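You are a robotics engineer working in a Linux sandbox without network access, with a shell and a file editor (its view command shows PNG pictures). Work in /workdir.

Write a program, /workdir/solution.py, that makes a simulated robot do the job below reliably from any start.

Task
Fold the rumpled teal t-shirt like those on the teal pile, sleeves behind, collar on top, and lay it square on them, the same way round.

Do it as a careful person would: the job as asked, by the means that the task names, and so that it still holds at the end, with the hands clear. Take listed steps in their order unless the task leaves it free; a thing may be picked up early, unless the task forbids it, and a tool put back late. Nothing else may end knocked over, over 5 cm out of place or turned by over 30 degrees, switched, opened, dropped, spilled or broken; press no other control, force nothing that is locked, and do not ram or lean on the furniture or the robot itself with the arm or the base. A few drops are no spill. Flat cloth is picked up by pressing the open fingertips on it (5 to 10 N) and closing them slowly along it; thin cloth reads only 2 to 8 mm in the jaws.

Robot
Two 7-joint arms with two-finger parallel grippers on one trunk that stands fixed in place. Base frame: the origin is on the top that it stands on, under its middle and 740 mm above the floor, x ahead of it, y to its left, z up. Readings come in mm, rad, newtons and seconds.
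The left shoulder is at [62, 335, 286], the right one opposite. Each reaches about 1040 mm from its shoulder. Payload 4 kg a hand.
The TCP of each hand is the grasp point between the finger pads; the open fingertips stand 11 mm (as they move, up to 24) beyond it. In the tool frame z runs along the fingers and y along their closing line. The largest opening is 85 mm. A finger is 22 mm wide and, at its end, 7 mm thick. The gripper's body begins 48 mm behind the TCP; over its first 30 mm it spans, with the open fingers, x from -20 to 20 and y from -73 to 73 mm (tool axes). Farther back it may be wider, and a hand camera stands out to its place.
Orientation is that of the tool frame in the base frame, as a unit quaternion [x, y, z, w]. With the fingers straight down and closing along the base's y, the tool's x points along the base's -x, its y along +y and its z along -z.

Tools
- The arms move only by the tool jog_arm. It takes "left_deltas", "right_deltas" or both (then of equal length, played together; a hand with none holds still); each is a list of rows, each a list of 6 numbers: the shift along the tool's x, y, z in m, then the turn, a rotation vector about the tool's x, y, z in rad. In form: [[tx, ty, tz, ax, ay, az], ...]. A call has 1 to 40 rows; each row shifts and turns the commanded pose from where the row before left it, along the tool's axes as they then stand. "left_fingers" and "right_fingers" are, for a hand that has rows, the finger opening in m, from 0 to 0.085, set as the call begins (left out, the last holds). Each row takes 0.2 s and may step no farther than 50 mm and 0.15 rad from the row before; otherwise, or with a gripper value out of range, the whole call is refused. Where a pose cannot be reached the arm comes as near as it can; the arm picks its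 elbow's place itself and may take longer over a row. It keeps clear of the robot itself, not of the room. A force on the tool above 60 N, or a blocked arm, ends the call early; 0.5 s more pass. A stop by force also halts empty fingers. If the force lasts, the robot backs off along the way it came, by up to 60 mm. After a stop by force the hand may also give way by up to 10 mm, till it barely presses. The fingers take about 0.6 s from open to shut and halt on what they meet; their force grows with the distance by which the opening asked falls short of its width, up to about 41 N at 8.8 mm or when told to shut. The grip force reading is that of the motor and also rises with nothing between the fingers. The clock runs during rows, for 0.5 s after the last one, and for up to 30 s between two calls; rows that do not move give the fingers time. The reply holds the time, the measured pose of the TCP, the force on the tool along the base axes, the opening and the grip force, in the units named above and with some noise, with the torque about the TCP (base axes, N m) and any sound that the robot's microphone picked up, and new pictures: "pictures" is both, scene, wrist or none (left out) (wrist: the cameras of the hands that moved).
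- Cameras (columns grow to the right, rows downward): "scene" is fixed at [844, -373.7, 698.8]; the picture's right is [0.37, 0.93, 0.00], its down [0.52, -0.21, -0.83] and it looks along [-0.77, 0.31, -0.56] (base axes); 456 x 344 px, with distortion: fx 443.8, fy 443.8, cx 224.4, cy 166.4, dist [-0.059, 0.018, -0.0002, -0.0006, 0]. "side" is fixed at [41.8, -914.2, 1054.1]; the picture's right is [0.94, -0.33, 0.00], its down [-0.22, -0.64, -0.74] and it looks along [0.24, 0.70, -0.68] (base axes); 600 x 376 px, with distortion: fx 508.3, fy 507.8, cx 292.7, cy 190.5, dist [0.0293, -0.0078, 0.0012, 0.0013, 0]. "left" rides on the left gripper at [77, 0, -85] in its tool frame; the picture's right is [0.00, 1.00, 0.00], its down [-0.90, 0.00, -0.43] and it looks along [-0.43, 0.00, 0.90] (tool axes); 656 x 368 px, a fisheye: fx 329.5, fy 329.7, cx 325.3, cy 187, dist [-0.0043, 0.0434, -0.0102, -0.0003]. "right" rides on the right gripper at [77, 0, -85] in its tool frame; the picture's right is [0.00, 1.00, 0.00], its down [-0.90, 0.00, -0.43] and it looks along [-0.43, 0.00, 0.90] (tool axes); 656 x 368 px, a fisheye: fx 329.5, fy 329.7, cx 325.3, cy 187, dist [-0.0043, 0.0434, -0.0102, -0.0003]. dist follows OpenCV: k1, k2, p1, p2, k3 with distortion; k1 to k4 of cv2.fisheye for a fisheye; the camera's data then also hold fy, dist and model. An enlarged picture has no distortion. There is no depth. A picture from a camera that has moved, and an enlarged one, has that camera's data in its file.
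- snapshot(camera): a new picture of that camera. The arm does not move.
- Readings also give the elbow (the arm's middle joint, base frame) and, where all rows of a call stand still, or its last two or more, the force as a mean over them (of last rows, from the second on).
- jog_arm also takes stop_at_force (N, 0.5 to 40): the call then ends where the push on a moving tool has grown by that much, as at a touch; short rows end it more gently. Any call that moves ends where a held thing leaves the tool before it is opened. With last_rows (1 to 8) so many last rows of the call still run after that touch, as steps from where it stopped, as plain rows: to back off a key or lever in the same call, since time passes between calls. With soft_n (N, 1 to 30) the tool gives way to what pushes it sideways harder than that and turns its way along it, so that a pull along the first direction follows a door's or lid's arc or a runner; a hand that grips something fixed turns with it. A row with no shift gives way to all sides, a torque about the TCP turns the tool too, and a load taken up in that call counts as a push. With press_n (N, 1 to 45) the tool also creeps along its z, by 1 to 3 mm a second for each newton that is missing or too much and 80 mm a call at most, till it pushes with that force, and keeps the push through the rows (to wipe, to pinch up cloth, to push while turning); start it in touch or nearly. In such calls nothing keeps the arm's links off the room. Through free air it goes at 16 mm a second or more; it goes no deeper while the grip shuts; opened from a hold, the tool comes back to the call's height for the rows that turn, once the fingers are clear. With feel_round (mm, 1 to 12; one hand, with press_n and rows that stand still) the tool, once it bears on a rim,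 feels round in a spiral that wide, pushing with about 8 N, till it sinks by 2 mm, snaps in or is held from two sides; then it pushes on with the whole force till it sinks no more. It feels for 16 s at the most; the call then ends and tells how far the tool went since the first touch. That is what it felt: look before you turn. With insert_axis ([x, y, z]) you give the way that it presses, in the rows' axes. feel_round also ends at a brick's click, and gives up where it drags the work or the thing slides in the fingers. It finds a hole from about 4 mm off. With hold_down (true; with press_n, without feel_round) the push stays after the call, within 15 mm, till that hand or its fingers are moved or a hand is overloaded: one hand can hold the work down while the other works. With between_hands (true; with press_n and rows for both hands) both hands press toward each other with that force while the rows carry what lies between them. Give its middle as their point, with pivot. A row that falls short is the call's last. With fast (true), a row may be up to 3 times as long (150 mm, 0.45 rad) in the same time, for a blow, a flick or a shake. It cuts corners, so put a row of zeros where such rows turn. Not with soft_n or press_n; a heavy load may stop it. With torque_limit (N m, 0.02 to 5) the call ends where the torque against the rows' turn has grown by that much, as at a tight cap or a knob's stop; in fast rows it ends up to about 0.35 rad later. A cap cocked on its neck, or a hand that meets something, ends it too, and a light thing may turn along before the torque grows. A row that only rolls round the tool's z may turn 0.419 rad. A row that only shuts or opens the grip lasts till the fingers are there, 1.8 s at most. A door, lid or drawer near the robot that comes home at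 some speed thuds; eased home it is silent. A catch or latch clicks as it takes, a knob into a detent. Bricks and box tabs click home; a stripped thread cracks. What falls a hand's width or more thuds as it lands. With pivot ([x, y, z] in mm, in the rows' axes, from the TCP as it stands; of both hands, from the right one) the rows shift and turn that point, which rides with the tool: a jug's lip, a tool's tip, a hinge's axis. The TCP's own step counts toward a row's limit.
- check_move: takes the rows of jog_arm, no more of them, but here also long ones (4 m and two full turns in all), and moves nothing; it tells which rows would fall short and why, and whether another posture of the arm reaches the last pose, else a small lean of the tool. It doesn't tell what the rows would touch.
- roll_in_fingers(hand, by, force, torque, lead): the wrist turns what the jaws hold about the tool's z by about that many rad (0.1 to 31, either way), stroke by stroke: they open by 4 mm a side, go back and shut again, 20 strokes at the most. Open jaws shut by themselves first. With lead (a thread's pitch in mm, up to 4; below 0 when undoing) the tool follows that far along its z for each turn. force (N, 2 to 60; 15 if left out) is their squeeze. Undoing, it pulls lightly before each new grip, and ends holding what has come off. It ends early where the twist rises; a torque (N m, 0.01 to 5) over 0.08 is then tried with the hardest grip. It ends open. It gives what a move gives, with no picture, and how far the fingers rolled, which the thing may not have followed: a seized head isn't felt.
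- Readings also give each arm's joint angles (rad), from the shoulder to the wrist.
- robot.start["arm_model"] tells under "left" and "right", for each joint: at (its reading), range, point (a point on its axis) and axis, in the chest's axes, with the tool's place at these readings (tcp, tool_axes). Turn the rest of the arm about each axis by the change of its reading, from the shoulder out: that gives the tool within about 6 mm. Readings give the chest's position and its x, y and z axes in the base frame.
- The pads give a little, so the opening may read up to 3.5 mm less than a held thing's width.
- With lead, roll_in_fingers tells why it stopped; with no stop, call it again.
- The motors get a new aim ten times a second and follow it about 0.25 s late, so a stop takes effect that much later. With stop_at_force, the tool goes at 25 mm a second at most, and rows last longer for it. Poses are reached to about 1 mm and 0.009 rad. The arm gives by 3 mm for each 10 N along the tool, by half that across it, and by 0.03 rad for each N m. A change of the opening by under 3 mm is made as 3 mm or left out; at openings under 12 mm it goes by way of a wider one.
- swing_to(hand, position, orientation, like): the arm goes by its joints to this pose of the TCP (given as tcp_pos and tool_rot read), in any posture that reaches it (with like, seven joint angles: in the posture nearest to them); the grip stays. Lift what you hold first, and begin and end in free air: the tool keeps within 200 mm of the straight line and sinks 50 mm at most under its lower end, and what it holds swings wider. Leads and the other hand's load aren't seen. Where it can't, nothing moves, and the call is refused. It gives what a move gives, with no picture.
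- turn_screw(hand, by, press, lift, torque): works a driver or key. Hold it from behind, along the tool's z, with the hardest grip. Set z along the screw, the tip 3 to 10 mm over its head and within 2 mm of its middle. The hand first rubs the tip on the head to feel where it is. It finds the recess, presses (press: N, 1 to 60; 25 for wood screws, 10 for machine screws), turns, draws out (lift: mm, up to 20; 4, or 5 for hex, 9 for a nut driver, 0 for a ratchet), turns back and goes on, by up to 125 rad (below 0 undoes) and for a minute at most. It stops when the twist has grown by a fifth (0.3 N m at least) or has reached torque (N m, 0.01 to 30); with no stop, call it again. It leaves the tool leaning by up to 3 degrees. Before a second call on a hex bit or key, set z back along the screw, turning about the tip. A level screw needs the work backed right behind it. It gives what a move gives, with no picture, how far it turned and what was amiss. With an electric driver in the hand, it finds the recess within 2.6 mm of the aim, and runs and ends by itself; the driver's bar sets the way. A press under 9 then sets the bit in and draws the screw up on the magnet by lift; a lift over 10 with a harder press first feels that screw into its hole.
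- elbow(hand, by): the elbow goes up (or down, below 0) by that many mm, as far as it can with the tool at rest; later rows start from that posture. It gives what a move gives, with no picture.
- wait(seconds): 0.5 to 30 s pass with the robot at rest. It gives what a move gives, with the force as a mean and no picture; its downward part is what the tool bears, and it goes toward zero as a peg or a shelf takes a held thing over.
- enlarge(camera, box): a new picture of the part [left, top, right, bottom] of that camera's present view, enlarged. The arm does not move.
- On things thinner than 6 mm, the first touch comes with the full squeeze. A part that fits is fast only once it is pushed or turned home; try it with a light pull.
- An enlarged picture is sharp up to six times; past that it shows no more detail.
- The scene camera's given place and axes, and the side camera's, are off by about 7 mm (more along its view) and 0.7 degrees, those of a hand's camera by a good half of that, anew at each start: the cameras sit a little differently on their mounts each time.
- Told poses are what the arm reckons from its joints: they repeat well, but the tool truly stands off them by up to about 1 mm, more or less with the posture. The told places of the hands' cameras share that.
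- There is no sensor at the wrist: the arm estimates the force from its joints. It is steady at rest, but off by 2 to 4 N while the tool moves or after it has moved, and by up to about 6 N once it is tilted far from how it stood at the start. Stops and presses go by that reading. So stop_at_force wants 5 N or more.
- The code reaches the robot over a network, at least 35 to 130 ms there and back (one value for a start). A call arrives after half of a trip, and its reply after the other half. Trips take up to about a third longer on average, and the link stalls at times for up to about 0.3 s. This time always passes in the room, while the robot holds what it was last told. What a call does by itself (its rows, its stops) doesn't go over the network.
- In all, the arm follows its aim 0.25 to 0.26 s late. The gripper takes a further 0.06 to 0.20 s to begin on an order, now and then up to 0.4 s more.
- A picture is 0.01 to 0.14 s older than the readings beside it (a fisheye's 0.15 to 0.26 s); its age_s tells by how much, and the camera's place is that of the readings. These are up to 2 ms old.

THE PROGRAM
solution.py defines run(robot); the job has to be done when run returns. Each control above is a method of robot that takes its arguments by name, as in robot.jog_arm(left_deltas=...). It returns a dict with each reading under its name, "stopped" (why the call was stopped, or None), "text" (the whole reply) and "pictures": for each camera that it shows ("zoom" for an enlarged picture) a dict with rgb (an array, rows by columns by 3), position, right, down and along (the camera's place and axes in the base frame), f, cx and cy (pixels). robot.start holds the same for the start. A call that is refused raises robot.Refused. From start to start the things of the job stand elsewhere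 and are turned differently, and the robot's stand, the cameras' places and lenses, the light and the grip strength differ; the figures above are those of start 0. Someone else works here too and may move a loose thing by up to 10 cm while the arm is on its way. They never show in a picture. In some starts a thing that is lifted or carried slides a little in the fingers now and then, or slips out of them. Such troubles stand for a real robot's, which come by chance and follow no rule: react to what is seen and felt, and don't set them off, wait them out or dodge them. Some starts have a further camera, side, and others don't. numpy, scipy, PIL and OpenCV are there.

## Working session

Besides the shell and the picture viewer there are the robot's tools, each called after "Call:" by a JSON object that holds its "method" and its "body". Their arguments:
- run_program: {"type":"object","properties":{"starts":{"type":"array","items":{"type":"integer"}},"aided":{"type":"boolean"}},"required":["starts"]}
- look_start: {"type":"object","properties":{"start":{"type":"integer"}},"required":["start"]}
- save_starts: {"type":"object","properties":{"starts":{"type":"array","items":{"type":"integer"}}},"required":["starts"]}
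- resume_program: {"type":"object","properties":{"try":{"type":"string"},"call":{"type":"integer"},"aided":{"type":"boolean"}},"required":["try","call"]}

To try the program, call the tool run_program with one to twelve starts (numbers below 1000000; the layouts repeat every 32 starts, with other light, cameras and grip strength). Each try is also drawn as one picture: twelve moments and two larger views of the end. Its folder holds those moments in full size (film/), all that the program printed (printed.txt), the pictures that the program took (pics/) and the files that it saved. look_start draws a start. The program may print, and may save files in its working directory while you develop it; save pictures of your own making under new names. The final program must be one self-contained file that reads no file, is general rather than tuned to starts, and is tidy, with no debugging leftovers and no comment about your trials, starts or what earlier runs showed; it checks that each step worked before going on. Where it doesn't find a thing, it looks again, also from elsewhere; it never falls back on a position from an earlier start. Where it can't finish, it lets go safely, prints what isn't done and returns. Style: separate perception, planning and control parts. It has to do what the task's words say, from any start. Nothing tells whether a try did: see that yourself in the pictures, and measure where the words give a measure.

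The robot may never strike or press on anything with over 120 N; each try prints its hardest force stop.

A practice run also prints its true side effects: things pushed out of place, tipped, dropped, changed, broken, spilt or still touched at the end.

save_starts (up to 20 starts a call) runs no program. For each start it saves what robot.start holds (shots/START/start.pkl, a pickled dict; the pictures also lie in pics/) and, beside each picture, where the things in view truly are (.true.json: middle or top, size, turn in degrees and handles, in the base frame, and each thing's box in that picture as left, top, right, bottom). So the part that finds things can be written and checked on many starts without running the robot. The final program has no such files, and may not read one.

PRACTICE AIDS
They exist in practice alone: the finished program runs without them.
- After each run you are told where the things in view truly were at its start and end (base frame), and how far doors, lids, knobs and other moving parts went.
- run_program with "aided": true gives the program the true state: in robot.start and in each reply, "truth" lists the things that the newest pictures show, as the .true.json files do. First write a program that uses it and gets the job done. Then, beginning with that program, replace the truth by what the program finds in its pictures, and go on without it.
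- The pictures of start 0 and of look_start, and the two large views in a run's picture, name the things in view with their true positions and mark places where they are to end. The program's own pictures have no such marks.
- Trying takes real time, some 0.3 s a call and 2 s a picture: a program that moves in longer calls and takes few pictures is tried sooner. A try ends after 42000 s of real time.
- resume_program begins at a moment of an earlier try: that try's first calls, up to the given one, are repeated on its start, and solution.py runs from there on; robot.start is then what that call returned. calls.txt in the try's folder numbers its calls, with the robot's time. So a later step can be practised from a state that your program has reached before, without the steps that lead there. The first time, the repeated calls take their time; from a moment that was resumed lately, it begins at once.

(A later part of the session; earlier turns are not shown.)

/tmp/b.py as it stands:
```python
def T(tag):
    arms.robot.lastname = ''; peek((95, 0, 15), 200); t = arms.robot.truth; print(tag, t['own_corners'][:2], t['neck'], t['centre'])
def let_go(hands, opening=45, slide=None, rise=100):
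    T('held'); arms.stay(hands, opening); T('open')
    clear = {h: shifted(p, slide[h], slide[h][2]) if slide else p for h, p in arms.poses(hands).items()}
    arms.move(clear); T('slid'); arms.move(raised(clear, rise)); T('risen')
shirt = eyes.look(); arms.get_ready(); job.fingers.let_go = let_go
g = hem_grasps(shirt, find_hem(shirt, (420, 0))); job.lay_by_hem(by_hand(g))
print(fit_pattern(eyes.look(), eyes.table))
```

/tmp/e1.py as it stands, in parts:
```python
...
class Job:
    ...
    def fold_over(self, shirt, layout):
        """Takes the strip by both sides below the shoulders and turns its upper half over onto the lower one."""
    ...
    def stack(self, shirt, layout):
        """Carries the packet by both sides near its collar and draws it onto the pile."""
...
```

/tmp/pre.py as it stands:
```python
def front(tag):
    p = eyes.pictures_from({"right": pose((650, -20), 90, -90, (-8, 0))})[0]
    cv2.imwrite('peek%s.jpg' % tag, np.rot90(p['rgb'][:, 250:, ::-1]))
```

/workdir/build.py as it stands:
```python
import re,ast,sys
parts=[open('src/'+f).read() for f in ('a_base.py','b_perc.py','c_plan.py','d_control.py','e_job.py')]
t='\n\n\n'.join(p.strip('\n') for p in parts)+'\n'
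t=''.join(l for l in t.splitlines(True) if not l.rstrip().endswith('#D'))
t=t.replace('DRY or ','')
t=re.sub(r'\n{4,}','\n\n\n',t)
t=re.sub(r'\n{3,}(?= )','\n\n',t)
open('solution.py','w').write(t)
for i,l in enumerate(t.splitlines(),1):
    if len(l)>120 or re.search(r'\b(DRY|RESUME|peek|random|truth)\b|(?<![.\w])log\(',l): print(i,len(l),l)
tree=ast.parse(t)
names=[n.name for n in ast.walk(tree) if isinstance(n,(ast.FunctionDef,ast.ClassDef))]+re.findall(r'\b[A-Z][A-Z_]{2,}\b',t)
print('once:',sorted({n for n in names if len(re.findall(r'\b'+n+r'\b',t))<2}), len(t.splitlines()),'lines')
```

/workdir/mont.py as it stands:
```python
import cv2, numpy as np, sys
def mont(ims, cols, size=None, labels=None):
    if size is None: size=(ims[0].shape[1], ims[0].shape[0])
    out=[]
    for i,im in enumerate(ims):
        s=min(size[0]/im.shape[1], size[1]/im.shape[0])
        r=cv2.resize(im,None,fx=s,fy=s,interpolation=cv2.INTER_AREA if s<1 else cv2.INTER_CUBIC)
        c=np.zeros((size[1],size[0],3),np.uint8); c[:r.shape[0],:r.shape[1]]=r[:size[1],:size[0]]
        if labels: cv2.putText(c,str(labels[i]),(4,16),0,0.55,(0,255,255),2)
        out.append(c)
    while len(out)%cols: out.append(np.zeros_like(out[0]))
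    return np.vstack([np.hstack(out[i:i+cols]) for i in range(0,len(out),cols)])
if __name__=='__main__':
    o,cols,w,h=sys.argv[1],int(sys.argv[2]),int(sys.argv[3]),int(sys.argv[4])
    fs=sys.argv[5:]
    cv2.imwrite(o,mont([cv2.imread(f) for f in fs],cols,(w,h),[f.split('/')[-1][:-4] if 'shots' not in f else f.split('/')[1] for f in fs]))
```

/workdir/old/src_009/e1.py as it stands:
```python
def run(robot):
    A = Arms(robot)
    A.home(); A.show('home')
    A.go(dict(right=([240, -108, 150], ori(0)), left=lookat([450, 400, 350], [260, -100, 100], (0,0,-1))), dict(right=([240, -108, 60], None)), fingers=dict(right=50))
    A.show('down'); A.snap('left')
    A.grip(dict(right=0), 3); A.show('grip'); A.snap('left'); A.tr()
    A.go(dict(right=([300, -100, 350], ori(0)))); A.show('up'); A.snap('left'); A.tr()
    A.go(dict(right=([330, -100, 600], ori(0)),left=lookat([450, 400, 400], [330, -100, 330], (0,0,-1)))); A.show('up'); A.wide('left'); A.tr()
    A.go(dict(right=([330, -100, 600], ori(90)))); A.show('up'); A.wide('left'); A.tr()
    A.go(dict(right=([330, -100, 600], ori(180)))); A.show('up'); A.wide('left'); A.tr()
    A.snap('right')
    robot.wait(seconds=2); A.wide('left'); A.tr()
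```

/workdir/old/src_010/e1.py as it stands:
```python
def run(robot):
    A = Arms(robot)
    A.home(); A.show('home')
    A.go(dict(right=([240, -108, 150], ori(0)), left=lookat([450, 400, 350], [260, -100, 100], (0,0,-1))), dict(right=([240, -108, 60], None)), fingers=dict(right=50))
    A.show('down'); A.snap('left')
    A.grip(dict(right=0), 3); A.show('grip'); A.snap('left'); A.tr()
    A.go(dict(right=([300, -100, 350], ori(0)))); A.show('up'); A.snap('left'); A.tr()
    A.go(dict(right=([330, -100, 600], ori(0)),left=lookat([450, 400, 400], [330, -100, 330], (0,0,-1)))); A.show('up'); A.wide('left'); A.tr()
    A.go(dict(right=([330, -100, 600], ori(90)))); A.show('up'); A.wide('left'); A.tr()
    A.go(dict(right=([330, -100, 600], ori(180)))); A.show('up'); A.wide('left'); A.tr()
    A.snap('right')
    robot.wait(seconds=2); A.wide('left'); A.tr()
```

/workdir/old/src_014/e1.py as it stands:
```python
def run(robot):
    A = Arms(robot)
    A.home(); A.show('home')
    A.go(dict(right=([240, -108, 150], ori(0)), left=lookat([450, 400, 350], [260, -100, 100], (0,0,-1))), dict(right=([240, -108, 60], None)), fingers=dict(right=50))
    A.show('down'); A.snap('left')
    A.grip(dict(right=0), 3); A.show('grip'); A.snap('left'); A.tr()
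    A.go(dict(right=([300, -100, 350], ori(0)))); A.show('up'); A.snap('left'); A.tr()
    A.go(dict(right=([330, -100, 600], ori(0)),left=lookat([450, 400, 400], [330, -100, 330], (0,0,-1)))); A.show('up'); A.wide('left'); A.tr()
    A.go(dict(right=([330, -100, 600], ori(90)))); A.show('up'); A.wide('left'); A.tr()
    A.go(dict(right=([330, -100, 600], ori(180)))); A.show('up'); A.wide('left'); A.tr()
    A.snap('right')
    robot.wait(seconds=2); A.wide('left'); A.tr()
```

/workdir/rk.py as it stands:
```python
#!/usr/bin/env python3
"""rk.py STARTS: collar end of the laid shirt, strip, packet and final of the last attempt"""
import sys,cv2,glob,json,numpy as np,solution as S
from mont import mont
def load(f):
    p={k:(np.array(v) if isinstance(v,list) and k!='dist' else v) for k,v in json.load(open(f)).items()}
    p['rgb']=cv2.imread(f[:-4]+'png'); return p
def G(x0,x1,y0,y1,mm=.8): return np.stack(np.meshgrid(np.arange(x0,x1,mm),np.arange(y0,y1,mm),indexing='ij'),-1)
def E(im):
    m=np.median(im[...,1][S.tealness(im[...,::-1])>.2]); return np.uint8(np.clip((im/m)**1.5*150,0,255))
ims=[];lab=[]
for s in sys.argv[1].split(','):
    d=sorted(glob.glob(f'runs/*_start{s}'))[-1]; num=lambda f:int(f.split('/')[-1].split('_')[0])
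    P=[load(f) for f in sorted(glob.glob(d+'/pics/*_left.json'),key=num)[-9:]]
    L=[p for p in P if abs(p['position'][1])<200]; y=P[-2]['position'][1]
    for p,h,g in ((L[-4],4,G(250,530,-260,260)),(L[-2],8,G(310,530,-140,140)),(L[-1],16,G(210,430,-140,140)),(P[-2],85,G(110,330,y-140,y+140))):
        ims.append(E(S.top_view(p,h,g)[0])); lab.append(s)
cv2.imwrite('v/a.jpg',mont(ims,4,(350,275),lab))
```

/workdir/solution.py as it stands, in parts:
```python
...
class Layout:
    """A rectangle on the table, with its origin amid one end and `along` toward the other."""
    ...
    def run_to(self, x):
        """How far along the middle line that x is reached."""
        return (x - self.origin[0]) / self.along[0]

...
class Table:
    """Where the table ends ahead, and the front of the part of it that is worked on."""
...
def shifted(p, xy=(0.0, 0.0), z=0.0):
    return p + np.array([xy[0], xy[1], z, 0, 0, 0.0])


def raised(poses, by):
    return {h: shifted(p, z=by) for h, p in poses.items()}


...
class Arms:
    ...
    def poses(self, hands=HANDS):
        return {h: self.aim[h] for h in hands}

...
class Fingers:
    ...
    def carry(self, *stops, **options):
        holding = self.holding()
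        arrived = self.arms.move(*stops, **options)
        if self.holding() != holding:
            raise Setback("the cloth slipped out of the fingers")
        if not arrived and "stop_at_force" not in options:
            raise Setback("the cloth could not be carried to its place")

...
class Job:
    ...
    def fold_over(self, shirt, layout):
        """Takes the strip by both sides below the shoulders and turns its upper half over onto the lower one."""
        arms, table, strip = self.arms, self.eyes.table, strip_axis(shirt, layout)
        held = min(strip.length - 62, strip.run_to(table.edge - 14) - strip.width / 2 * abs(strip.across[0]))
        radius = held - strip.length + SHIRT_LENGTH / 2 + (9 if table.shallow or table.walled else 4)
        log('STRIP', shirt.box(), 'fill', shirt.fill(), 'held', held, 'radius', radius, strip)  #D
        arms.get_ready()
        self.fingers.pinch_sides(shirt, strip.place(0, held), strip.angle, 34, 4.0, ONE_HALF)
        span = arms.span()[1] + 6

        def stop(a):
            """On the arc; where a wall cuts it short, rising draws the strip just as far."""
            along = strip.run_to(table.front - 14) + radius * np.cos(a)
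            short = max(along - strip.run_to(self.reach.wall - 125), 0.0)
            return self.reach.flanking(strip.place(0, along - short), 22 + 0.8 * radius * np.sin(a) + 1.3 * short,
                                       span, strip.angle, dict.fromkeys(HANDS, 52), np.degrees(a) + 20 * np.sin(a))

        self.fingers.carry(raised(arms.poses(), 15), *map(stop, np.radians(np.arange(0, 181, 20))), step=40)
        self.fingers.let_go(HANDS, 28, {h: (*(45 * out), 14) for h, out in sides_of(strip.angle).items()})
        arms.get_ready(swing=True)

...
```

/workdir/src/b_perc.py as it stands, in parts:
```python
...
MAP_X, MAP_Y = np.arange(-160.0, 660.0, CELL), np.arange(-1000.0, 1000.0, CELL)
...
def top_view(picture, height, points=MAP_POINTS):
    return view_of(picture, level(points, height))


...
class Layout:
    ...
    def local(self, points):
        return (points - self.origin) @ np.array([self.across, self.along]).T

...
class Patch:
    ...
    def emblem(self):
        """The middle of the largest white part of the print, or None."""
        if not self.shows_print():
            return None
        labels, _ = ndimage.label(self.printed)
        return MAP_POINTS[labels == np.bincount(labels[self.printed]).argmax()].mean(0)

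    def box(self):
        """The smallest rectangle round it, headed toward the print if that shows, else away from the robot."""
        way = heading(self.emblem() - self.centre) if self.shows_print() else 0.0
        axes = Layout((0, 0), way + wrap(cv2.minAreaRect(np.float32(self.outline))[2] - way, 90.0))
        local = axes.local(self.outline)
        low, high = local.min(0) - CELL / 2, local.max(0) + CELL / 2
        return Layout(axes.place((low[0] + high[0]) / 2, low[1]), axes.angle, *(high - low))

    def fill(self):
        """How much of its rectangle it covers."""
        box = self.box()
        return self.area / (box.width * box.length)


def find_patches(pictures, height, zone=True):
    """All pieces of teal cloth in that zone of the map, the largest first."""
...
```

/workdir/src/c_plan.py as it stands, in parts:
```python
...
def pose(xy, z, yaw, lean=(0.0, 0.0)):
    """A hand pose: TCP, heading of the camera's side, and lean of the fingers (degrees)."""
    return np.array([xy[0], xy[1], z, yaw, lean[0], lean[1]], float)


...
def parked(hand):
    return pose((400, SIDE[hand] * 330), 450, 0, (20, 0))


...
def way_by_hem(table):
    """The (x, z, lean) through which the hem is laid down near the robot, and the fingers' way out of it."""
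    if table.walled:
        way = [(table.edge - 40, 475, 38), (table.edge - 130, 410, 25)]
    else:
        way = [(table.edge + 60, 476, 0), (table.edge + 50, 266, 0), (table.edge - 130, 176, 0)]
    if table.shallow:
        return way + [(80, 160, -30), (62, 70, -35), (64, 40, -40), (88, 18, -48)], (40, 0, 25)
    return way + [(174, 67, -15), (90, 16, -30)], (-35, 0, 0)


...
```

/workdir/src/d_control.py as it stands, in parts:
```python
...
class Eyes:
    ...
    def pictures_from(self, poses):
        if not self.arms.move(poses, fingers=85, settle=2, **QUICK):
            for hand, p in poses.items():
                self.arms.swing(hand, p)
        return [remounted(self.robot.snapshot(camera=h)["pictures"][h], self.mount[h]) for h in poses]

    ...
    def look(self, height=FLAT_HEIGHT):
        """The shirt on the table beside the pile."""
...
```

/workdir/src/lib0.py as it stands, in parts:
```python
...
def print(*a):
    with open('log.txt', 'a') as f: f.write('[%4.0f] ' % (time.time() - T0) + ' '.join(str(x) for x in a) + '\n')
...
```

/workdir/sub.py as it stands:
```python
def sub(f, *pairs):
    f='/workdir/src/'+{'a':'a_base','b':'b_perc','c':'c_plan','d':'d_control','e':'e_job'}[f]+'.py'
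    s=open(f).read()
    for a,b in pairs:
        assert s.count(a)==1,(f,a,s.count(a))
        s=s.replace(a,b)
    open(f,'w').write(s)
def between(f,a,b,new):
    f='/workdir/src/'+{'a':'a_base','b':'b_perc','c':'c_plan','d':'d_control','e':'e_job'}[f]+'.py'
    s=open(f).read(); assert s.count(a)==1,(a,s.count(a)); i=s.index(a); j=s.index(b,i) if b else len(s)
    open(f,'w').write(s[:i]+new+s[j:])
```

Call:
{"method": "resume_program", "body": {"try": "038_start326", "call": 58, "aided": true}}

```text
start 326: the program ran to its end; ended at 126 s after 21 calls; force stops 0; side effects: none; picture: runs/045_start326/film.png
truly, at the start (base frame, mm): teal t-shirt middle [307.0, -50.0, 33.0], its own corners (two of the hem, then the upper outer ends) [[332.0, -5.0, 35.0], [342.0, -28.0, 1.0], [300.0, -90.0, 1.0], [281.0, 67.0, 11.0]], the middle of its top edge [244.0, -44.0, 2.0], 17% lying open
truly, at the end (base frame, mm): teal t-shirt middle [323.0, -8.0, 1.0], its own corners (two of the hem, then the upper outer ends) [[61.0, -177.0, 8.0], [70.0, 178.0, 4.0], [473.0, 183.0, 20.0], [448.0, -243.0, 12.0]], the middle of its top edge [498.0, -10.0, -53.0], 91% lying open
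held [[94.0, -179.0, 24.0], [92.0, 170.0, 20.0]] [498.0, -10.0, -52.0] [323.0, -8.0, 2.0]
open [[83.0, -172.0, 28.0], [103.0, 166.0, 15.0]] [498.0, -10.0, -53.0] [323.0, -8.0, 1.0]
slid [[58.0, -173.0, 7.0], [69.0, 177.0, 2.0]] [498.0, -10.0, -53.0] [323.0, -8.0, 1.0]
risen [[61.0, -177.0, 8.0], [70.0, 178.0, 4.0]] [498.0, -10.0, -53.0] [323.0, -8.0, 1.0]
(<o [67.  3.] c [308.  -4.] ang -1.6 w 352 len 481>, np.float64(1.0590584502653317))
```

```bash
cd /workdir && echo $(grep snapshot runs/038_start321/calls.txt | cut -d' ' -f1 | tail -15); ./rs2.py 038_start321 $(grep snapshot runs/038_start321/calls.txt | cut -d' ' -f1 | tail -12 | head -1) src/e_job.py /tmp/b.py
```

```text
57 58 69 70 84 85 97 98 112 114 116 117 140 142 144
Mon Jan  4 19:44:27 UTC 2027
    layout = Layout([48.23505812517524, 6.842559856607749], 0.35400019076567446, 351.52751463859266, 482.00061685384674); peek = arms.robot.peek
```

Call:
{"method": "resume_program", "body": {"try": "038_start321", "call": 58, "aided": true}}

```text
start 321: the program ran to its end; ended at 128 s after 21 calls; force stops 0; side effects: club tee is still touched; picture: runs/046_start321/film.png
truly, at the start (base frame, mm): teal t-shirt middle [268.0, -201.0, 33.0], its own corners (two of the hem, then the upper outer ends) [[305.0, -166.0, 35.0], [308.0, -191.0, 1.0], [250.0, -237.0, 1.0], [278.0, -81.0, 11.0]], the middle of its top edge [209.0, -177.0, 2.0], 17% lying open
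truly, at the end (base frame, mm): teal t-shirt middle [294.0, -11.0, 3.0], its own corners (two of the hem, then the upper outer ends) [[30.0, -179.0, 7.0], [47.0, 169.0, 14.0], [435.0, 210.0, 27.0], [415.0, -272.0, 7.0]], the middle of its top edge [498.0, -17.0, -23.0], 97% lying open
held [[95.0, -182.0, 21.0], [93.0, 179.0, 20.0]] [500.0, -27.0, -46.0] [319.0, -17.0, 2.0]
open [[90.0, -163.0, 26.0], [99.0, 163.0, 12.0]] [498.0, -27.0, -47.0] [319.0, -18.0, 2.0]
slid [[51.0, -166.0, 28.0], [65.0, 164.0, 12.0]] [498.0, -17.0, -23.0] [294.0, -11.0, 3.0]
risen [[30.0, -179.0, 7.0], [47.0, 169.0, 14.0]] [498.0, -17.0, -23.0] [294.0, -11.0, 3.0]
(<o [41.  1.] c [282.  -8.] ang -2.3 w 356 len 482>, np.float64(1.0467525909557898))
```

```bash
cd /workdir; python3 mont.py v/a.jpg 4 380 320 runs/04[56]_start*/peek*.jpg
```

```text
(no output)
```

View /workdir/v/a.jpg

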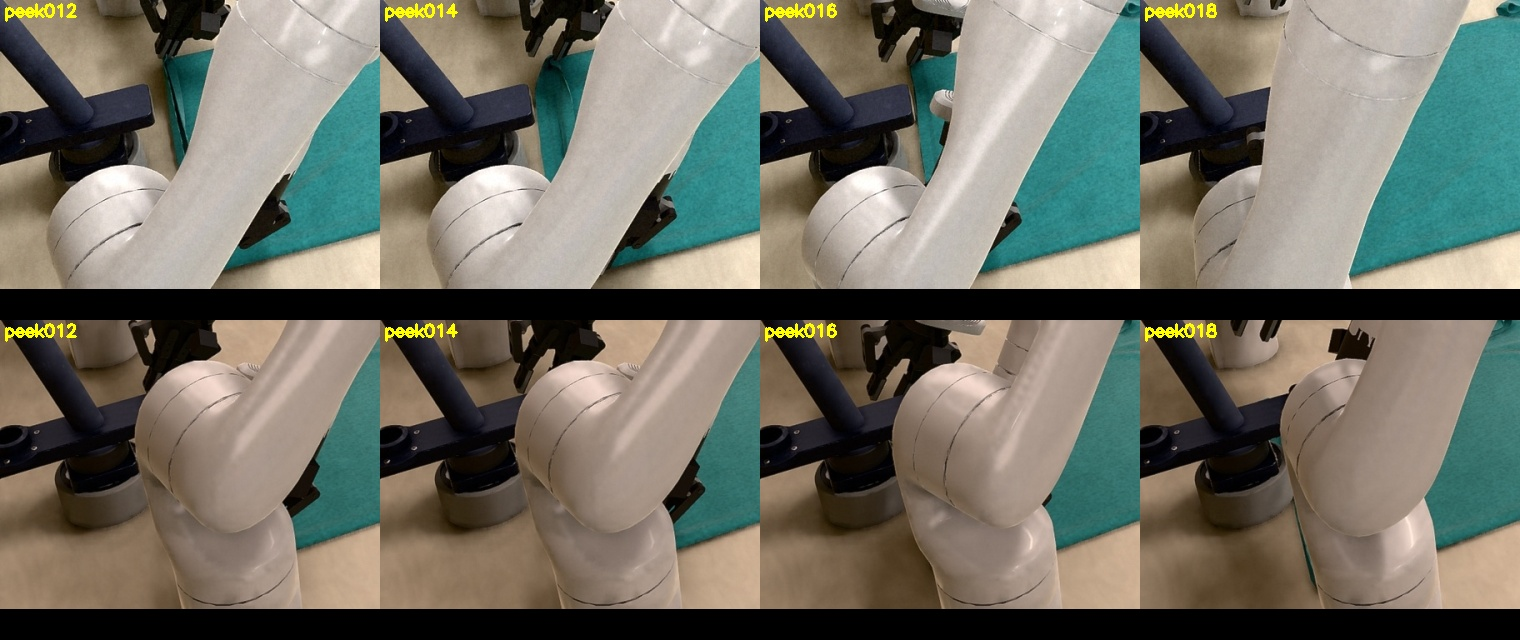

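```bash
cd /workdir && python3 - <<'EOF'
from sub import *
sub('c',("return way + [(174, 67, -15), (90, 16, -30)], (-35, 0, 0)","return way + [(166, 67, -15), (76, 16, -30)], (-23, 0, 0)"))
EOF
sed -i 's/peek((95, 0, 15), 200)/arms.robot.enlarge(camera="scene", box=[0, 0, 400, 300]) if 0 else peek((95, 0, 15), 200)/' /tmp/b.py; ./rs2.py 038_start321 70 src/e_job.py /tmp/b.py
```

```text
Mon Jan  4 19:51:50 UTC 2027
    layout = Layout([48.23505812517524, 6.842559856607749], 0.35400019076567446, 351.52751463859266, 482.00061685384674); peek = arms.robot.peek
```

Call:
{"method": "resume_program", "body": {"try": "038_start321", "call": 58, "aided": true}}

```text
start 321: the program ran to its end; ended at 128 s after 21 calls; force stops 0; side effects: club tee is still touched; picture: runs/047_start321/film.png
truly, at the start (base frame, mm): teal t-shirt middle [268.0, -201.0, 33.0], its own corners (two of the hem, then the upper outer ends) [[305.0, -166.0, 35.0], [308.0, -191.0, 1.0], [250.0, -237.0, 1.0], [278.0, -81.0, 11.0]], the middle of its top edge [209.0, -177.0, 2.0], 17% lying open
truly, at the end (base frame, mm): teal t-shirt middle [291.0, -1.0, 3.0], its own corners (two of the hem, then the upper outer ends) [[40.0, -181.0, 11.0], [35.0, 169.0, 10.0], [424.0, 199.0, 27.0], [420.0, -259.0, 5.0]], the middle of its top edge [498.0, 3.0, -21.0], 97% lying open
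held [[80.0, -182.0, 22.0], [80.0, 180.0, 22.0]] [498.0, 3.0, -21.0] [293.0, 0.0, 3.0]
open [[64.0, -178.0, 21.0], [77.0, 165.0, 16.0]] [498.0, 3.0, -21.0] [293.0, -1.0, 3.0]
slid [[40.0, -181.0, 12.0], [36.0, 168.0, 12.0]] [498.0, 3.0, -21.0] [291.0, -1.0, 3.0]
risen [[40.0, -181.0, 11.0], [35.0, 169.0, 10.0]] [498.0, 3.0, -21.0] [291.0, -1.0, 3.0]
(<o [37. -1.] c [278.   2.] ang 0.9 w 353 len 482>, np.float64(1.0951091760070872))
```

```bash
cd /workdir && ./rs2.py 038_start326 70 src/e_job.py /tmp/b.py
```

```text
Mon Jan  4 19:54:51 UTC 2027
    layout = Layout([66.1560574431092, 4.675604172669907], 0.13316816399353115, 351.1409048271472, 482.0001807257568); peek = arms.robot.peek
```

Call:
{"method": "resume_program", "body": {"try": "038_start326", "call": 58, "aided": true}}

```text
start 326: the program ran to its end; ended at 124 s after 21 calls; force stops 0; side effects: club tee is still touched; picture: runs/048_start326/film.png
truly, at the start (base frame, mm): teal t-shirt middle [307.0, -50.0, 33.0], its own corners (two of the hem, then the upper outer ends) [[332.0, -5.0, 35.0], [342.0, -28.0, 1.0], [300.0, -90.0, 1.0], [281.0, 67.0, 11.0]], the middle of its top edge [244.0, -44.0, 2.0], 17% lying open
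truly, at the end (base frame, mm): teal t-shirt middle [300.0, -7.0, 3.0], its own corners (two of the hem, then the upper outer ends) [[41.0, -171.0, 14.0], [52.0, 169.0, 11.0], [449.0, 186.0, 21.0], [422.0, -243.0, 12.0]], the middle of its top edge [500.0, -9.0, -27.0], 95% lying open
held [[81.0, -181.0, 22.0], [79.0, 171.0, 19.0]] [495.0, -7.0, -39.0] [311.0, -8.0, 3.0]
open [[85.0, -175.0, 18.0], [90.0, 170.0, 15.0]] [496.0, -7.0, -39.0] [312.0, -8.0, 2.0]
slid [[62.0, -175.0, 19.0], [60.0, 169.0, 13.0]] [500.0, -9.0, -27.0] [300.0, -8.0, 3.0]
risen [[41.0, -171.0, 14.0], [52.0, 169.0, 11.0]] [500.0, -9.0, -27.0] [300.0, -7.0, 3.0]
(<o [46.  2.] c [286.  -4.] ang -1.6 w 351 len 482>, np.float64(1.143965795403079))
```

```bash
cd /workdir && python3 - <<'EOF'
from sub import *
sub('c',("return way + [(166, 67, -15), (76, 16, -30)], (-23, 0, 0)","return way + [(168, 67, -15), (80, 16, -30)], (-24, 0, 0)"))
EOF
python3 build.py && diff solution.py old/solution_040.py; cp -r src old/src_049
```

```text
once: ['CHAIN_APPROX_NONE', 'INTER_LINEAR', 'INTER_NEAREST', 'RETR_EXTERNAL', 'TM_CCOEFF_NORMED'] 1295 lines
586c586
<     return way + [(168, 67, -15), (80, 16, -30)], (-24, 0, 0)
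---
>     return way + [(174, 67, -15), (90, 16, -30)], (-35, 0, 0)
```

Call:
{"method": "run_program", "body": {"starts": [352,353,354,355,356,357,358,359,360,361,362,363]}}

```text
start 352: the program ran to its end; ended at 289 s after 144 calls; force stops 0; side effects: none; picture: runs/049_start352/film.png
truly, at the start (base frame, mm): teal t-shirt middle [222.0, -108.0, 33.0], its own corners (two of the hem, then the upper outer ends) [[233.0, -58.0, 35.0], [249.0, -77.0, 1.0], [227.0, -148.0, 1.0], [163.0, -3.0, 11.0]], the middle of its top edge [160.0, -121.0, 2.0], 17% lying open
truly, at the end (base frame, mm): teal t-shirt middle [254.0, 619.0, 75.0], its own corners (two of the hem, then the upper outer ends) [[140.0, 588.0, 64.0], [142.0, 647.0, 69.0], [277.0, 664.0, 71.0], [257.0, 588.0, 71.0]], the middle of its top edge [135.0, 624.0, 64.0], 27% lying open; folded teal t-shirt middle [244.0, 617.0, 52.0], turned 90.0 degrees

start 353: the program ran to its end; ended at 282 s after 144 calls; force stops 0; side effects: none; picture: runs/049_start353/film.png
truly, at the start (base frame, mm): teal t-shirt middle [268.0, -201.0, 33.0], its own corners (two of the hem, then the upper outer ends) [[306.0, -166.0, 35.0], [308.0, -191.0, 1.0], [250.0, -237.0, 1.0], [278.0, -81.0, 11.0]], the middle of its top edge [209.0, -177.0, 2.0], 17% lying open
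truly, at the end (base frame, mm): teal t-shirt middle [251.0, 517.0, 74.0], its own corners (two of the hem, then the upper outer ends) [[128.0, 506.0, 73.0], [134.0, 528.0, 77.0], [273.0, 541.0, 71.0], [275.0, 507.0, 70.0]], the middle of its top edge [134.0, 521.0, 85.0], 26% lying open; folded teal t-shirt middle [244.0, 517.0, 52.0], turned 90.0 degrees

start 354: the program ran to its end; ended at 287 s after 144 calls; force stops 0; side effects: none; picture: runs/049_start354/film.png
truly, at the start (base frame, mm): teal t-shirt middle [246.0, -10.0, 33.0], its own corners (two of the hem, then the upper outer ends) [[266.0, 37.0, 35.0], [279.0, 16.0, 1.0], [245.0, -51.0, 1.0], [206.0, 103.0, 11.0]], the middle of its top edge [183.0, -13.0, 2.0], 17% lying open
truly, at the end (base frame, mm): teal t-shirt middle [250.0, 721.0, 76.0], its own corners (two of the hem, then the upper outer ends) [[134.0, 711.0, 65.0], [129.0, 744.0, 73.0], [266.0, 782.0, 78.0], [294.0, 707.0, 67.0]], the middle of its top edge [141.0, 728.0, 70.0], 25% lying open; folded teal t-shirt middle [245.0, 717.0, 52.0], turned 90.0 degrees

start 355: the program ran to its end; ended at 288 s after 145 calls; force stops 0; side effects: none; picture: runs/049_start355/film.png
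truly, at the start (base frame, mm): teal t-shirt middle [266.0, -59.0, 33.0], its own corners (two of the hem, then the upper outer ends) [[281.0, -9.0, 35.0], [296.0, -29.0, 1.0], [269.0, -99.0, 1.0], [214.0, 49.0, 11.0]], the middle of its top edge [204.0, -68.0, 2.0], 17% lying open
truly, at the end (base frame, mm): teal t-shirt middle [252.0, 621.0, 74.0], its own corners (two of the hem, then the upper outer ends) [[128.0, 590.0, 74.0], [131.0, 653.0, 73.0], [250.0, 639.0, 70.0], [290.0, 611.0, 72.0]], the middle of its top edge [134.0, 616.0, 70.0], 27% lying open; folded teal t-shirt middle [244.0, 617.0, 52.0], turned 90.0 degrees

start 356: the program ran to its end; ended at 324 s after 158 calls; force stops 0; side effects: none; picture: runs/049_start356/film.png
truly, at the start (base frame, mm): teal t-shirt middle [229.0, -99.0, 33.0], its own corners (two of the hem, then the upper outer ends) [[269.0, -66.0, 35.0], [270.0, -91.0, 1.0], [209.0, -134.0, 1.0], [247.0, 20.0, 11.0]], the middle of its top edge [172.0, -71.0, 2.0], 18% lying open
truly, at the end (base frame, mm): teal t-shirt middle [253.0, 614.0, 74.0], its own corners (two of the hem, then the upper outer ends) [[133.0, 594.0, 78.0], [131.0, 633.0, 72.0], [244.0, 666.0, 72.0], [264.0, 551.0, 72.0]], the middle of its top edge [140.0, 620.0, 75.0], 27% lying open; folded teal t-shirt middle [239.0, 616.0, 52.0], turned 89.0 degrees

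start 357: the program ran to its end; ended at 290 s after 145 calls; force stops 0; side effects: none; picture: runs/049_start357/film.png
truly, at the start (base frame, mm): teal t-shirt middle [323.0, -72.0, 33.0], its own corners (two of the hem, then the upper outer ends) [[339.0, -23.0, 35.0], [353.0, -43.0, 1.0], [325.0, -112.0, 1.0], [274.0, 38.0, 11.0]], the middle of its top edge [260.0, -79.0, 2.0], 18% lying open
truly, at the end (base frame, mm): teal t-shirt middle [246.0, 614.0, 74.0], its own corners (two of the hem, then the upper outer ends) [[131.0, 595.0, 71.0], [137.0, 650.0, 74.0], [243.0, 679.0, 72.0], [246.0, 575.0, 71.0]], the middle of its top edge [126.0, 617.0, 69.0], 27% lying open; folded teal t-shirt middle [245.0, 618.0, 52.0], turned 90.0 degrees

start 358: the program ran to its end; ended at 291 s after 144 calls; force stops 0; side effects: none; picture: runs/049_start358/film.png
truly, at the start (base frame, mm): teal t-shirt middle [307.0, -50.0, 33.0], its own corners (two of the hem, then the upper outer ends) [[332.0, -5.0, 35.0], [342.0, -28.0, 1.0], [300.0, -90.0, 1.0], [281.0, 67.0, 11.0]], the middle of its top edge [244.0, -44.0, 2.0], 17% lying open
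truly, at the end (base frame, mm): teal t-shirt middle [256.0, 618.0, 75.0], its own corners (two of the hem, then the upper outer ends) [[133.0, 596.0, 77.0], [135.0, 637.0, 73.0], [288.0, 659.0, 70.0], [279.0, 581.0, 73.0]], the middle of its top edge [135.0, 608.0, 75.0], 26% lying open; folded teal t-shirt middle [243.0, 617.0, 52.0], turned 90.0 degrees

start 359: the program ran to its end; ended at 284 s after 144 calls; force stops 0; side effects: none; picture: runs/049_start359/film.png
truly, at the start (base frame, mm): teal t-shirt middle [270.0, -49.0, 33.0], its own corners (two of the hem, then the upper outer ends) [[289.0, -1.0, 35.0], [302.0, -23.0, 1.0], [270.0, -90.0, 1.0], [228.0, 63.0, 11.0]], the middle of its top edge [207.0, -53.0, 2.0], 18% lying open
truly, at the end (base frame, mm): teal t-shirt middle [250.0, 720.0, 74.0], its own corners (two of the hem, then the upper outer ends) [[134.0, 682.0, 68.0], [131.0, 752.0, 70.0], [276.0, 753.0, 68.0], [275.0, 669.0, 71.0]], the middle of its top edge [129.0, 721.0, 67.0], 28% lying open; folded teal t-shirt middle [245.0, 717.0, 52.0], turned 90.0 degrees

start 360: the program ran to its end; ended at 297 s after 144 calls; force stops 0; side effects: none; picture: runs/049_start360/film.png
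truly, at the start (base frame, mm): teal t-shirt middle [257.0, 18.0, 33.0], its own corners (two of the hem, then the upper outer ends) [[291.0, 57.0, 35.0], [296.0, 32.0, 1.0], [242.0, -20.0, 1.0], [256.0, 138.0, 11.0]], the middle of its top edge [197.0, 37.0, 2.0], 18% lying open
truly, at the end (base frame, mm): teal t-shirt middle [253.0, 670.0, 74.0], its own corners (two of the hem, then the upper outer ends) [[134.0, 627.0, 73.0], [137.0, 699.0, 72.0], [281.0, 760.0, 70.0], [289.0, 635.0, 71.0]], the middle of its top edge [134.0, 666.0, 70.0], 27% lying open; folded teal t-shirt middle [245.0, 668.0, 52.0], turned 90.0 degrees

start 361: the program ran to its end; ended at 533 s after 258 calls; force stops 0; side effects: none; picture: runs/049_start361/film.png
truly, at the start (base frame, mm): teal t-shirt middle [219.0, 62.0, 33.0], its own corners (two of the hem, then the upper outer ends) [[250.0, 104.0, 35.0], [257.0, 80.0, 1.0], [208.0, 23.0, 1.0], [207.0, 182.0, 11.0]], the middle of its top edge [157.0, 75.0, 2.0], 18% lying open
truly, at the end (base frame, mm): teal t-shirt middle [253.0, 716.0, 74.0], its own corners (two of the hem, then the upper outer ends) [[125.0, 679.0, 75.0], [136.0, 736.0, 78.0], [272.0, 784.0, 76.0], [287.0, 708.0, 67.0]], the middle of its top edge [143.0, 711.0, 69.0], 27% lying open; folded teal t-shirt middle [244.0, 717.0, 52.0], turned 90.0 degrees

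start 362: the program ran to its end; ended at 284 s after 144 calls; force stops 0; side effects: none; picture: runs/049_start362/film.png
truly, at the start (base frame, mm): teal t-shirt middle [267.0, -173.0, 33.0], its own corners (two of the hem, then the upper outer ends) [[278.0, -123.0, 35.0], [294.0, -141.0, 1.0], [273.0, -213.0, 1.0], [207.0, -69.0, 11.0]], the middle of its top edge [205.0, -187.0, 2.0], 17% lying open
truly, at the end (base frame, mm): teal t-shirt middle [251.0, 518.0, 75.0], its own corners (two of the hem, then the upper outer ends) [[126.0, 490.0, 65.0], [143.0, 533.0, 71.0], [255.0, 581.0, 71.0], [266.0, 480.0, 71.0]], the middle of its top edge [132.0, 511.0, 65.0], 26% lying open; folded teal t-shirt middle [245.0, 517.0, 52.0], turned 90.0 degrees

start 363: the program ran to its end; ended at 291 s after 144 calls; force stops 0; side effects: none; picture: runs/049_start363/film.png
truly, at the start (base frame, mm): teal t-shirt middle [249.0, -121.0, 33.0], its own corners (two of the hem, then the upper outer ends) [[269.0, -73.0, 35.0], [282.0, -95.0, 1.0], [247.0, -161.0, 1.0], [211.0, -7.0, 11.0]], the middle of its top edge [186.0, -122.0, 2.0], 17% lying open
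truly, at the end (base frame, mm): teal t-shirt middle [253.0, 618.0, 75.0], its own corners (two of the hem, then the upper outer ends) [[132.0, 595.0, 70.0], [140.0, 639.0, 69.0], [250.0, 657.0, 71.0], [260.0, 565.0, 71.0]], the middle of its top edge [133.0, 611.0, 66.0], 27% lying open; folded teal t-shirt middle [244.0, 617.0, 52.0], turned 90.0 degrees
```

```bash
cd /workdir; cp solution.py old/solution_049.py; python3 t20.py 049 | sed 's/sleeves.*pk/pk/'; ./fin2.py 049 4 1
```

```text
352 edge 480.0 hem 50 ang -1.7 len 480 over 50 out [14 24] pk 206x237 0.90
353 edge 480.0 hem 52 ang -0.3 len 481 over 53 out [10 24] pk 190x238 0.88
354 edge 480.0 hem 49 ang 1.3 len 482 over 52 out [14 24] pk 200x236 0.90
355 edge 481.0 hem 52 ang -0.2 len 482 over 53 out [15 25] pk 202x237 0.92
356 edge 480.0 hem 46 ang 0.3 len 482 over 48 out [12 24] pk 204x236 0.89
357 edge 481.0 hem 65 ang -1.4 len 472 over 56 out [13 23] pk 204x230 0.93
358 edge 480.0 hem 50 ang -1.5 len 482 over 52 out [18 26] pk 193x237 0.92
359 edge 480.0 hem 51 ang 0.3 len 482 over 53 out [14 28] pk 214x236 0.91
360 edge 482.0 hem 50 ang -1.5 len 482 over 50 out [16 24] pk 208x243 0.92
361 edge 480.0 hem 57 ang 1.4 len 479 over 56 out [12 22] pk 196x232 0.92
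362 edge 481.0 hem 62 ang -2.5 len 482 over 63 out [13 21] pk 197x233 0.94
363 edge 480.0 hem 58 ang -2.2 len 480 over 58 out [10 24] pk 202x239 0.93
049_start352 h 88.0 pile 207x228 top 216x229 turn -1.6 beyond [4 0 3 0] print off [ 8. -9.] creases 152.0
049_start353 h 86.0 pile 206x225 top 200x236 turn -0.4 beyond [-5 -1 -3 10] print off [ 6. -8.] creases 12.0
049_start354 h 90.0 pile 208x228 top 207x227 turn -3.8 beyond [ 1 -1 -7  3] print off [ 5. -7.] creases 16.0
049_start355 h 95.0 pile 209x230 top 205x236 turn 1.0 beyond [-4 -1 -2  4] print off [ 3. -3.] creases 260.0
049_start356 h 85.0 pile 206x225 top 214x235 turn 0.0 beyond [1 0 5 8] print off [ 5. -3.] creases 4.0
049_start357 h 83.0 pile 206x225 top 216x233 turn -0.5 beyond [-1 -1  9  7] print off [  2. -18.] creases 520.0
049_start358 h 92.0 pile 208x230 top 203x234 turn 1.5 beyond [-5  4 -1  1] print off [ 4. -2.] creases 64.0
049_start359 h 76.0 pile 204x224 top 222x233 turn 0.9 beyond [9 1 7 8] print off [ 12. -11.] creases 88.0
049_start360 h 86.0 pile 208x231 top 217x236 turn 0.8 beyond [ 1 -2  7  6] print off [10. -4.] creases 80.0
049_start361 h 86.0 pile 204x224 top 206x230 turn -0.0 beyond [-5 -1  5  4] print off [ 5. -1.] creases 28.0
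049_start362 h 83.0 pile 204x223 top 210x232 turn -2.8 beyond [ 1 -1  1 11] print off [-5. -3.] creases 4.0
049_start363 h 92.0 pile 208x230 top 215x234 turn -2.3 beyond [ 2 -1  2  6] print off [  3. -11.] creases 32.0
```

View /workdir/v/a.jpg

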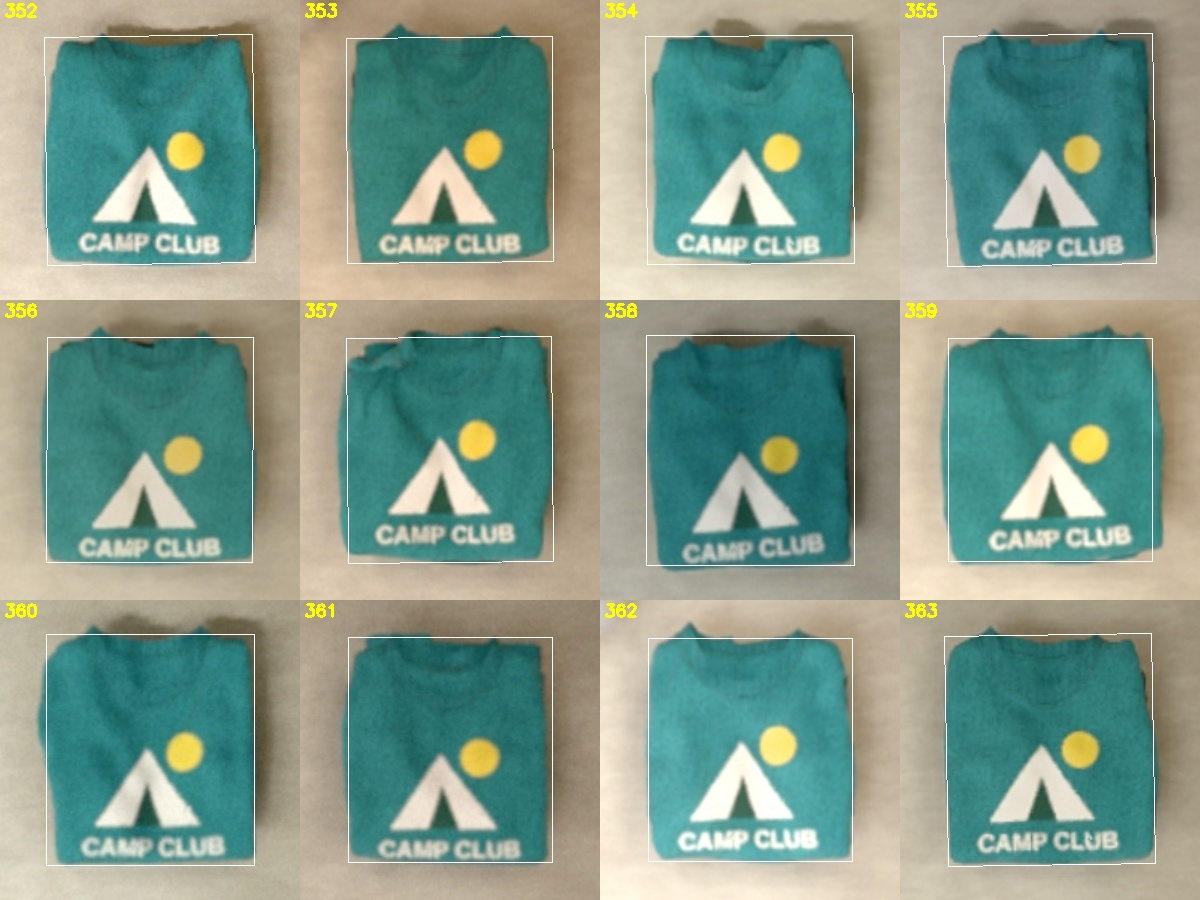

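```bash
cd /workdir; echo $(grep snapshot runs/049_start357/calls.txt | cut -d' ' -f1 | tail -15); cat /tmp/pre.py > /tmp/b.py; cat >> /tmp/b.py <<'EOF'
front('c')
job.fold_over(eyes.look(), layout); p = eyes.pictures_from({"right": pose((330, 0), 300, 0, (15, 0)), "left": parked("left")})[0]
cv2.imwrite('peekz.jpg', top_view(p, 16, np.stack(np.meshgrid(np.arange(190, 500, .7), np.arange(-140, 140, .7), indexing='ij'), -1))[0][..., ::-1])
s = find_patches([p], 16, np.abs(MAP_Y) < 300)[0]; print(s.box(), round(s.fill(), 2), s.box().local(s.emblem()))
EOF
./rs2.py 038_start326 70 /tmp/e1.py /tmp/b.py
```

```text
58 59 70 71 85 86 98 99 113 115 117 118 141 143 145
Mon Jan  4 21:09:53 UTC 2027
    layout = Layout([66.1560574431092, 4.675604172669907], 0.13316816399353115, 351.1409048271472, 482.0001807257568); peek = arms.robot.peek
```

Call:
{"method": "resume_program", "body": {"try": "038_start326", "call": 98, "aided": true}}

```text
start 326: the simulator could not run this start; take another
```

```bash
cd /workdir && ./rs2.py 049_start357 71 /tmp/e1.py /tmp/b.py
```

```text
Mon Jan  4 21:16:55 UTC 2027
    layout = Layout([65.07737268181958, 3.4193965435827933], -1.3504878215691463, 347.0882732567237, 472.32432905978686); peek = arms.robot.peek
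```

Call:
{"method": "resume_program", "body": {"try": "049_start357", "call": 99, "aided": true}}

```text
start 357: the program ran to its end; ended at 226 s after 21 calls; force stops 0; side effects: none; picture: runs/051_start357/film.png
truly, at the start (base frame, mm): teal t-shirt middle [323.0, -72.0, 33.0], its own corners (two of the hem, then the upper outer ends) [[339.0, -23.0, 35.0], [353.0, -43.0, 1.0], [325.0, -112.0, 1.0], [274.0, 38.0, 11.0]], the middle of its top edge [260.0, -79.0, 2.0], 18% lying open
truly, at the end (base frame, mm): teal t-shirt middle [351.0, -4.0, 16.0], its own corners (two of the hem, then the upper outer ends) [[236.0, -18.0, 11.0], [241.0, 41.0, 18.0], [381.0, 47.0, 9.0], [352.0, -47.0, 9.0]], the middle of its top edge [250.0, 14.0, 13.0], 26% lying open
<o [223.   4.] c [343.  -3.] ang -3.4 w 218 len 241> 0.89 [ -2.5 165.8]
```

```bash
cd /workdir; cp old/solution_049.py solution.py; python3 mont.py v/b.jpg 4 350 350 runs/051_start357/peek*.jpg; sed -i "s/d=sorted(glob.glob(f'runs\/\*_start{s}'))\[-1\]/d=sorted(glob.glob(f'runs\/*_start{s}'))[0]/" rk.py; ./rk.py 357; python3 -c "
import cv2,numpy as np; cv2.imwrite('v/a.jpg',np.vstack([cv2.imread('v/a.jpg'),cv2.imread('v/b.jpg')]))"; grep -E "TRUE|STRIP" runs/051_start357/log.txt | cut -c1-190 | sed -n 3,4p
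```

```text
[ 584]       TRUE [[61, -22, 17], [65, 32, 19], [450, -50, 8], [438, 30, 10]] neck [498, -6, -42] open 0.48 top 38.0 
[ 585] STRIP <o [53.  2.] c [282.  -2.] ang -1.1 w 193 len 458> fill 0.9410682948402128 held 408.8745162549052 radius 170.92855129293986 <o [56.  2.] c [298.  -2.] ang -1.1 w 193 len 483>
```

View /workdir/v/a.jpg

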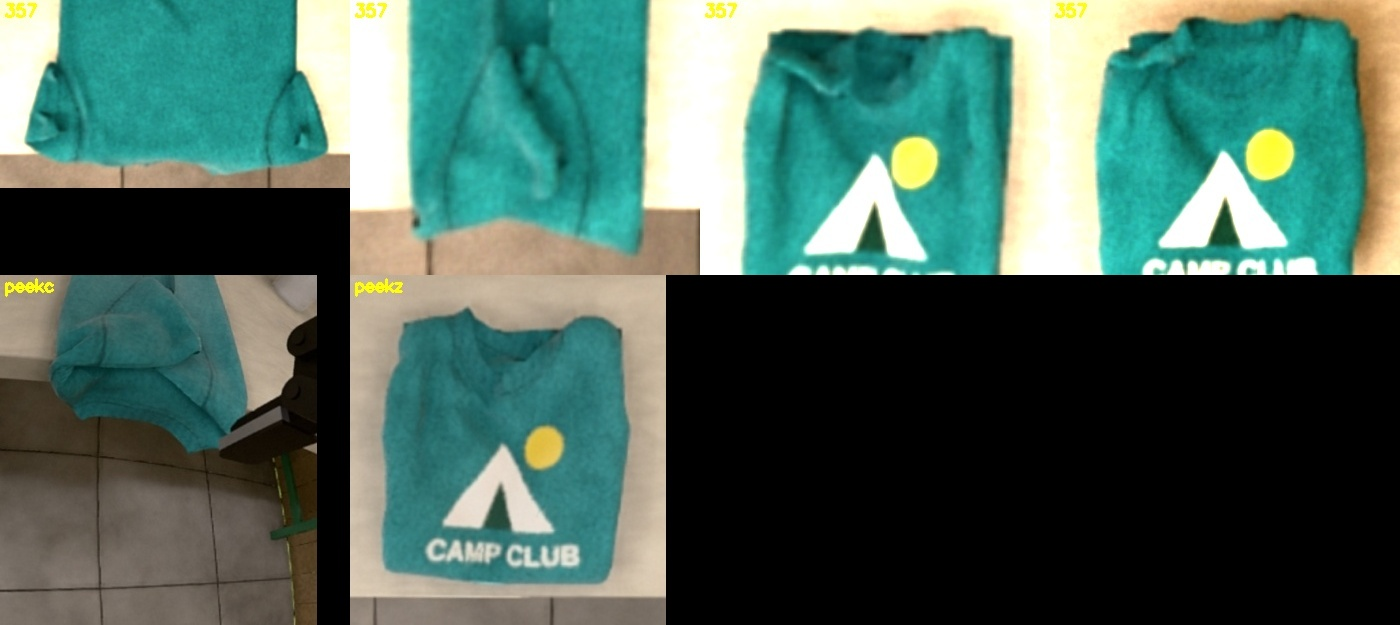

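```bash
cd /workdir && python3 - <<'EOF'
from sub import *
sub('c',("return way + [(168, 67, -15), (80, 16, -30)], (-24, 0, 0)\n",'''return way + [(166, 67, -15), (77, 16, -30)], (-24, 0, 0)


def way_off_edge(strip, table):
    """The (back, up) through which the collar end is raised; if it hangs far over the edge, that wipes it straight."""
    if strip.length - strip.run_to(table.edge) > 55:
        return [(0, 6), (60, 6), (50, 50), (-10, 40)]
    return [(0, 15)]
'''))
sub('e',("        self.fingers.carry(raised(arms.poses(), 15), *map(stop, np.radians(np.arange(0, 181, 20))), step=40)\n",
'''        lift = [{h: shifted(p, -back * strip.along, up) for h, p in arms.poses().items()}
                for back, up in way_off_edge(strip, table)]
        self.fingers.carry(*lift, *map(stop, np.radians(np.arange(0, 181, 20))), step=40)
'''))
EOF
python3 build.py && diff solution.py old/solution_049.py; cp -r src old/src_052; cp solution.py old/solution_052.py; python3 -c "
import solution as S; print(S.way_off_edge(S.Layout((56,2),-1.1,193,483),S.Table(481,False)), S.way_off_edge(S.Layout((45,2),0,193,486),S.Table(481,False)))"
```

```text
once: ['CHAIN_APPROX_NONE', 'INTER_LINEAR', 'INTER_NEAREST', 'RETR_EXTERNAL', 'TM_CCOEFF_NORMED'] 1304 lines
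586,593c586
<     return way + [(166, 67, -15), (77, 16, -30)], (-24, 0, 0)
< 
< 
< def way_off_edge(strip, table):
<     """The (back, up) through which the collar end is raised; if it hangs far over the edge, that wipes it straight."""
<     if strip.length - strip.run_to(table.edge) > 55:
<         return [(0, 6), (60, 6), (50, 50), (-10, 40)]
<     return [(0, 15)]
---
>     return way + [(168, 67, -15), (80, 16, -30)], (-24, 0, 0)
1179,1181c1172
<         lift = [{h: shifted(p, -back * strip.along, up) for h, p in arms.poses().items()}
<                 for back, up in way_off_edge(strip, table)]
<         self.fingers.carry(*lift, *map(stop, np.radians(np.arange(0, 181, 20))), step=40)
---
>         self.fingers.carry(raised(arms.poses(), 15), *map(stop, np.radians(np.arange(0, 181, 20))), step=40)
[(0, 6), (60, 6), (50, 50), (-10, 40)] [(0, 15)]
```

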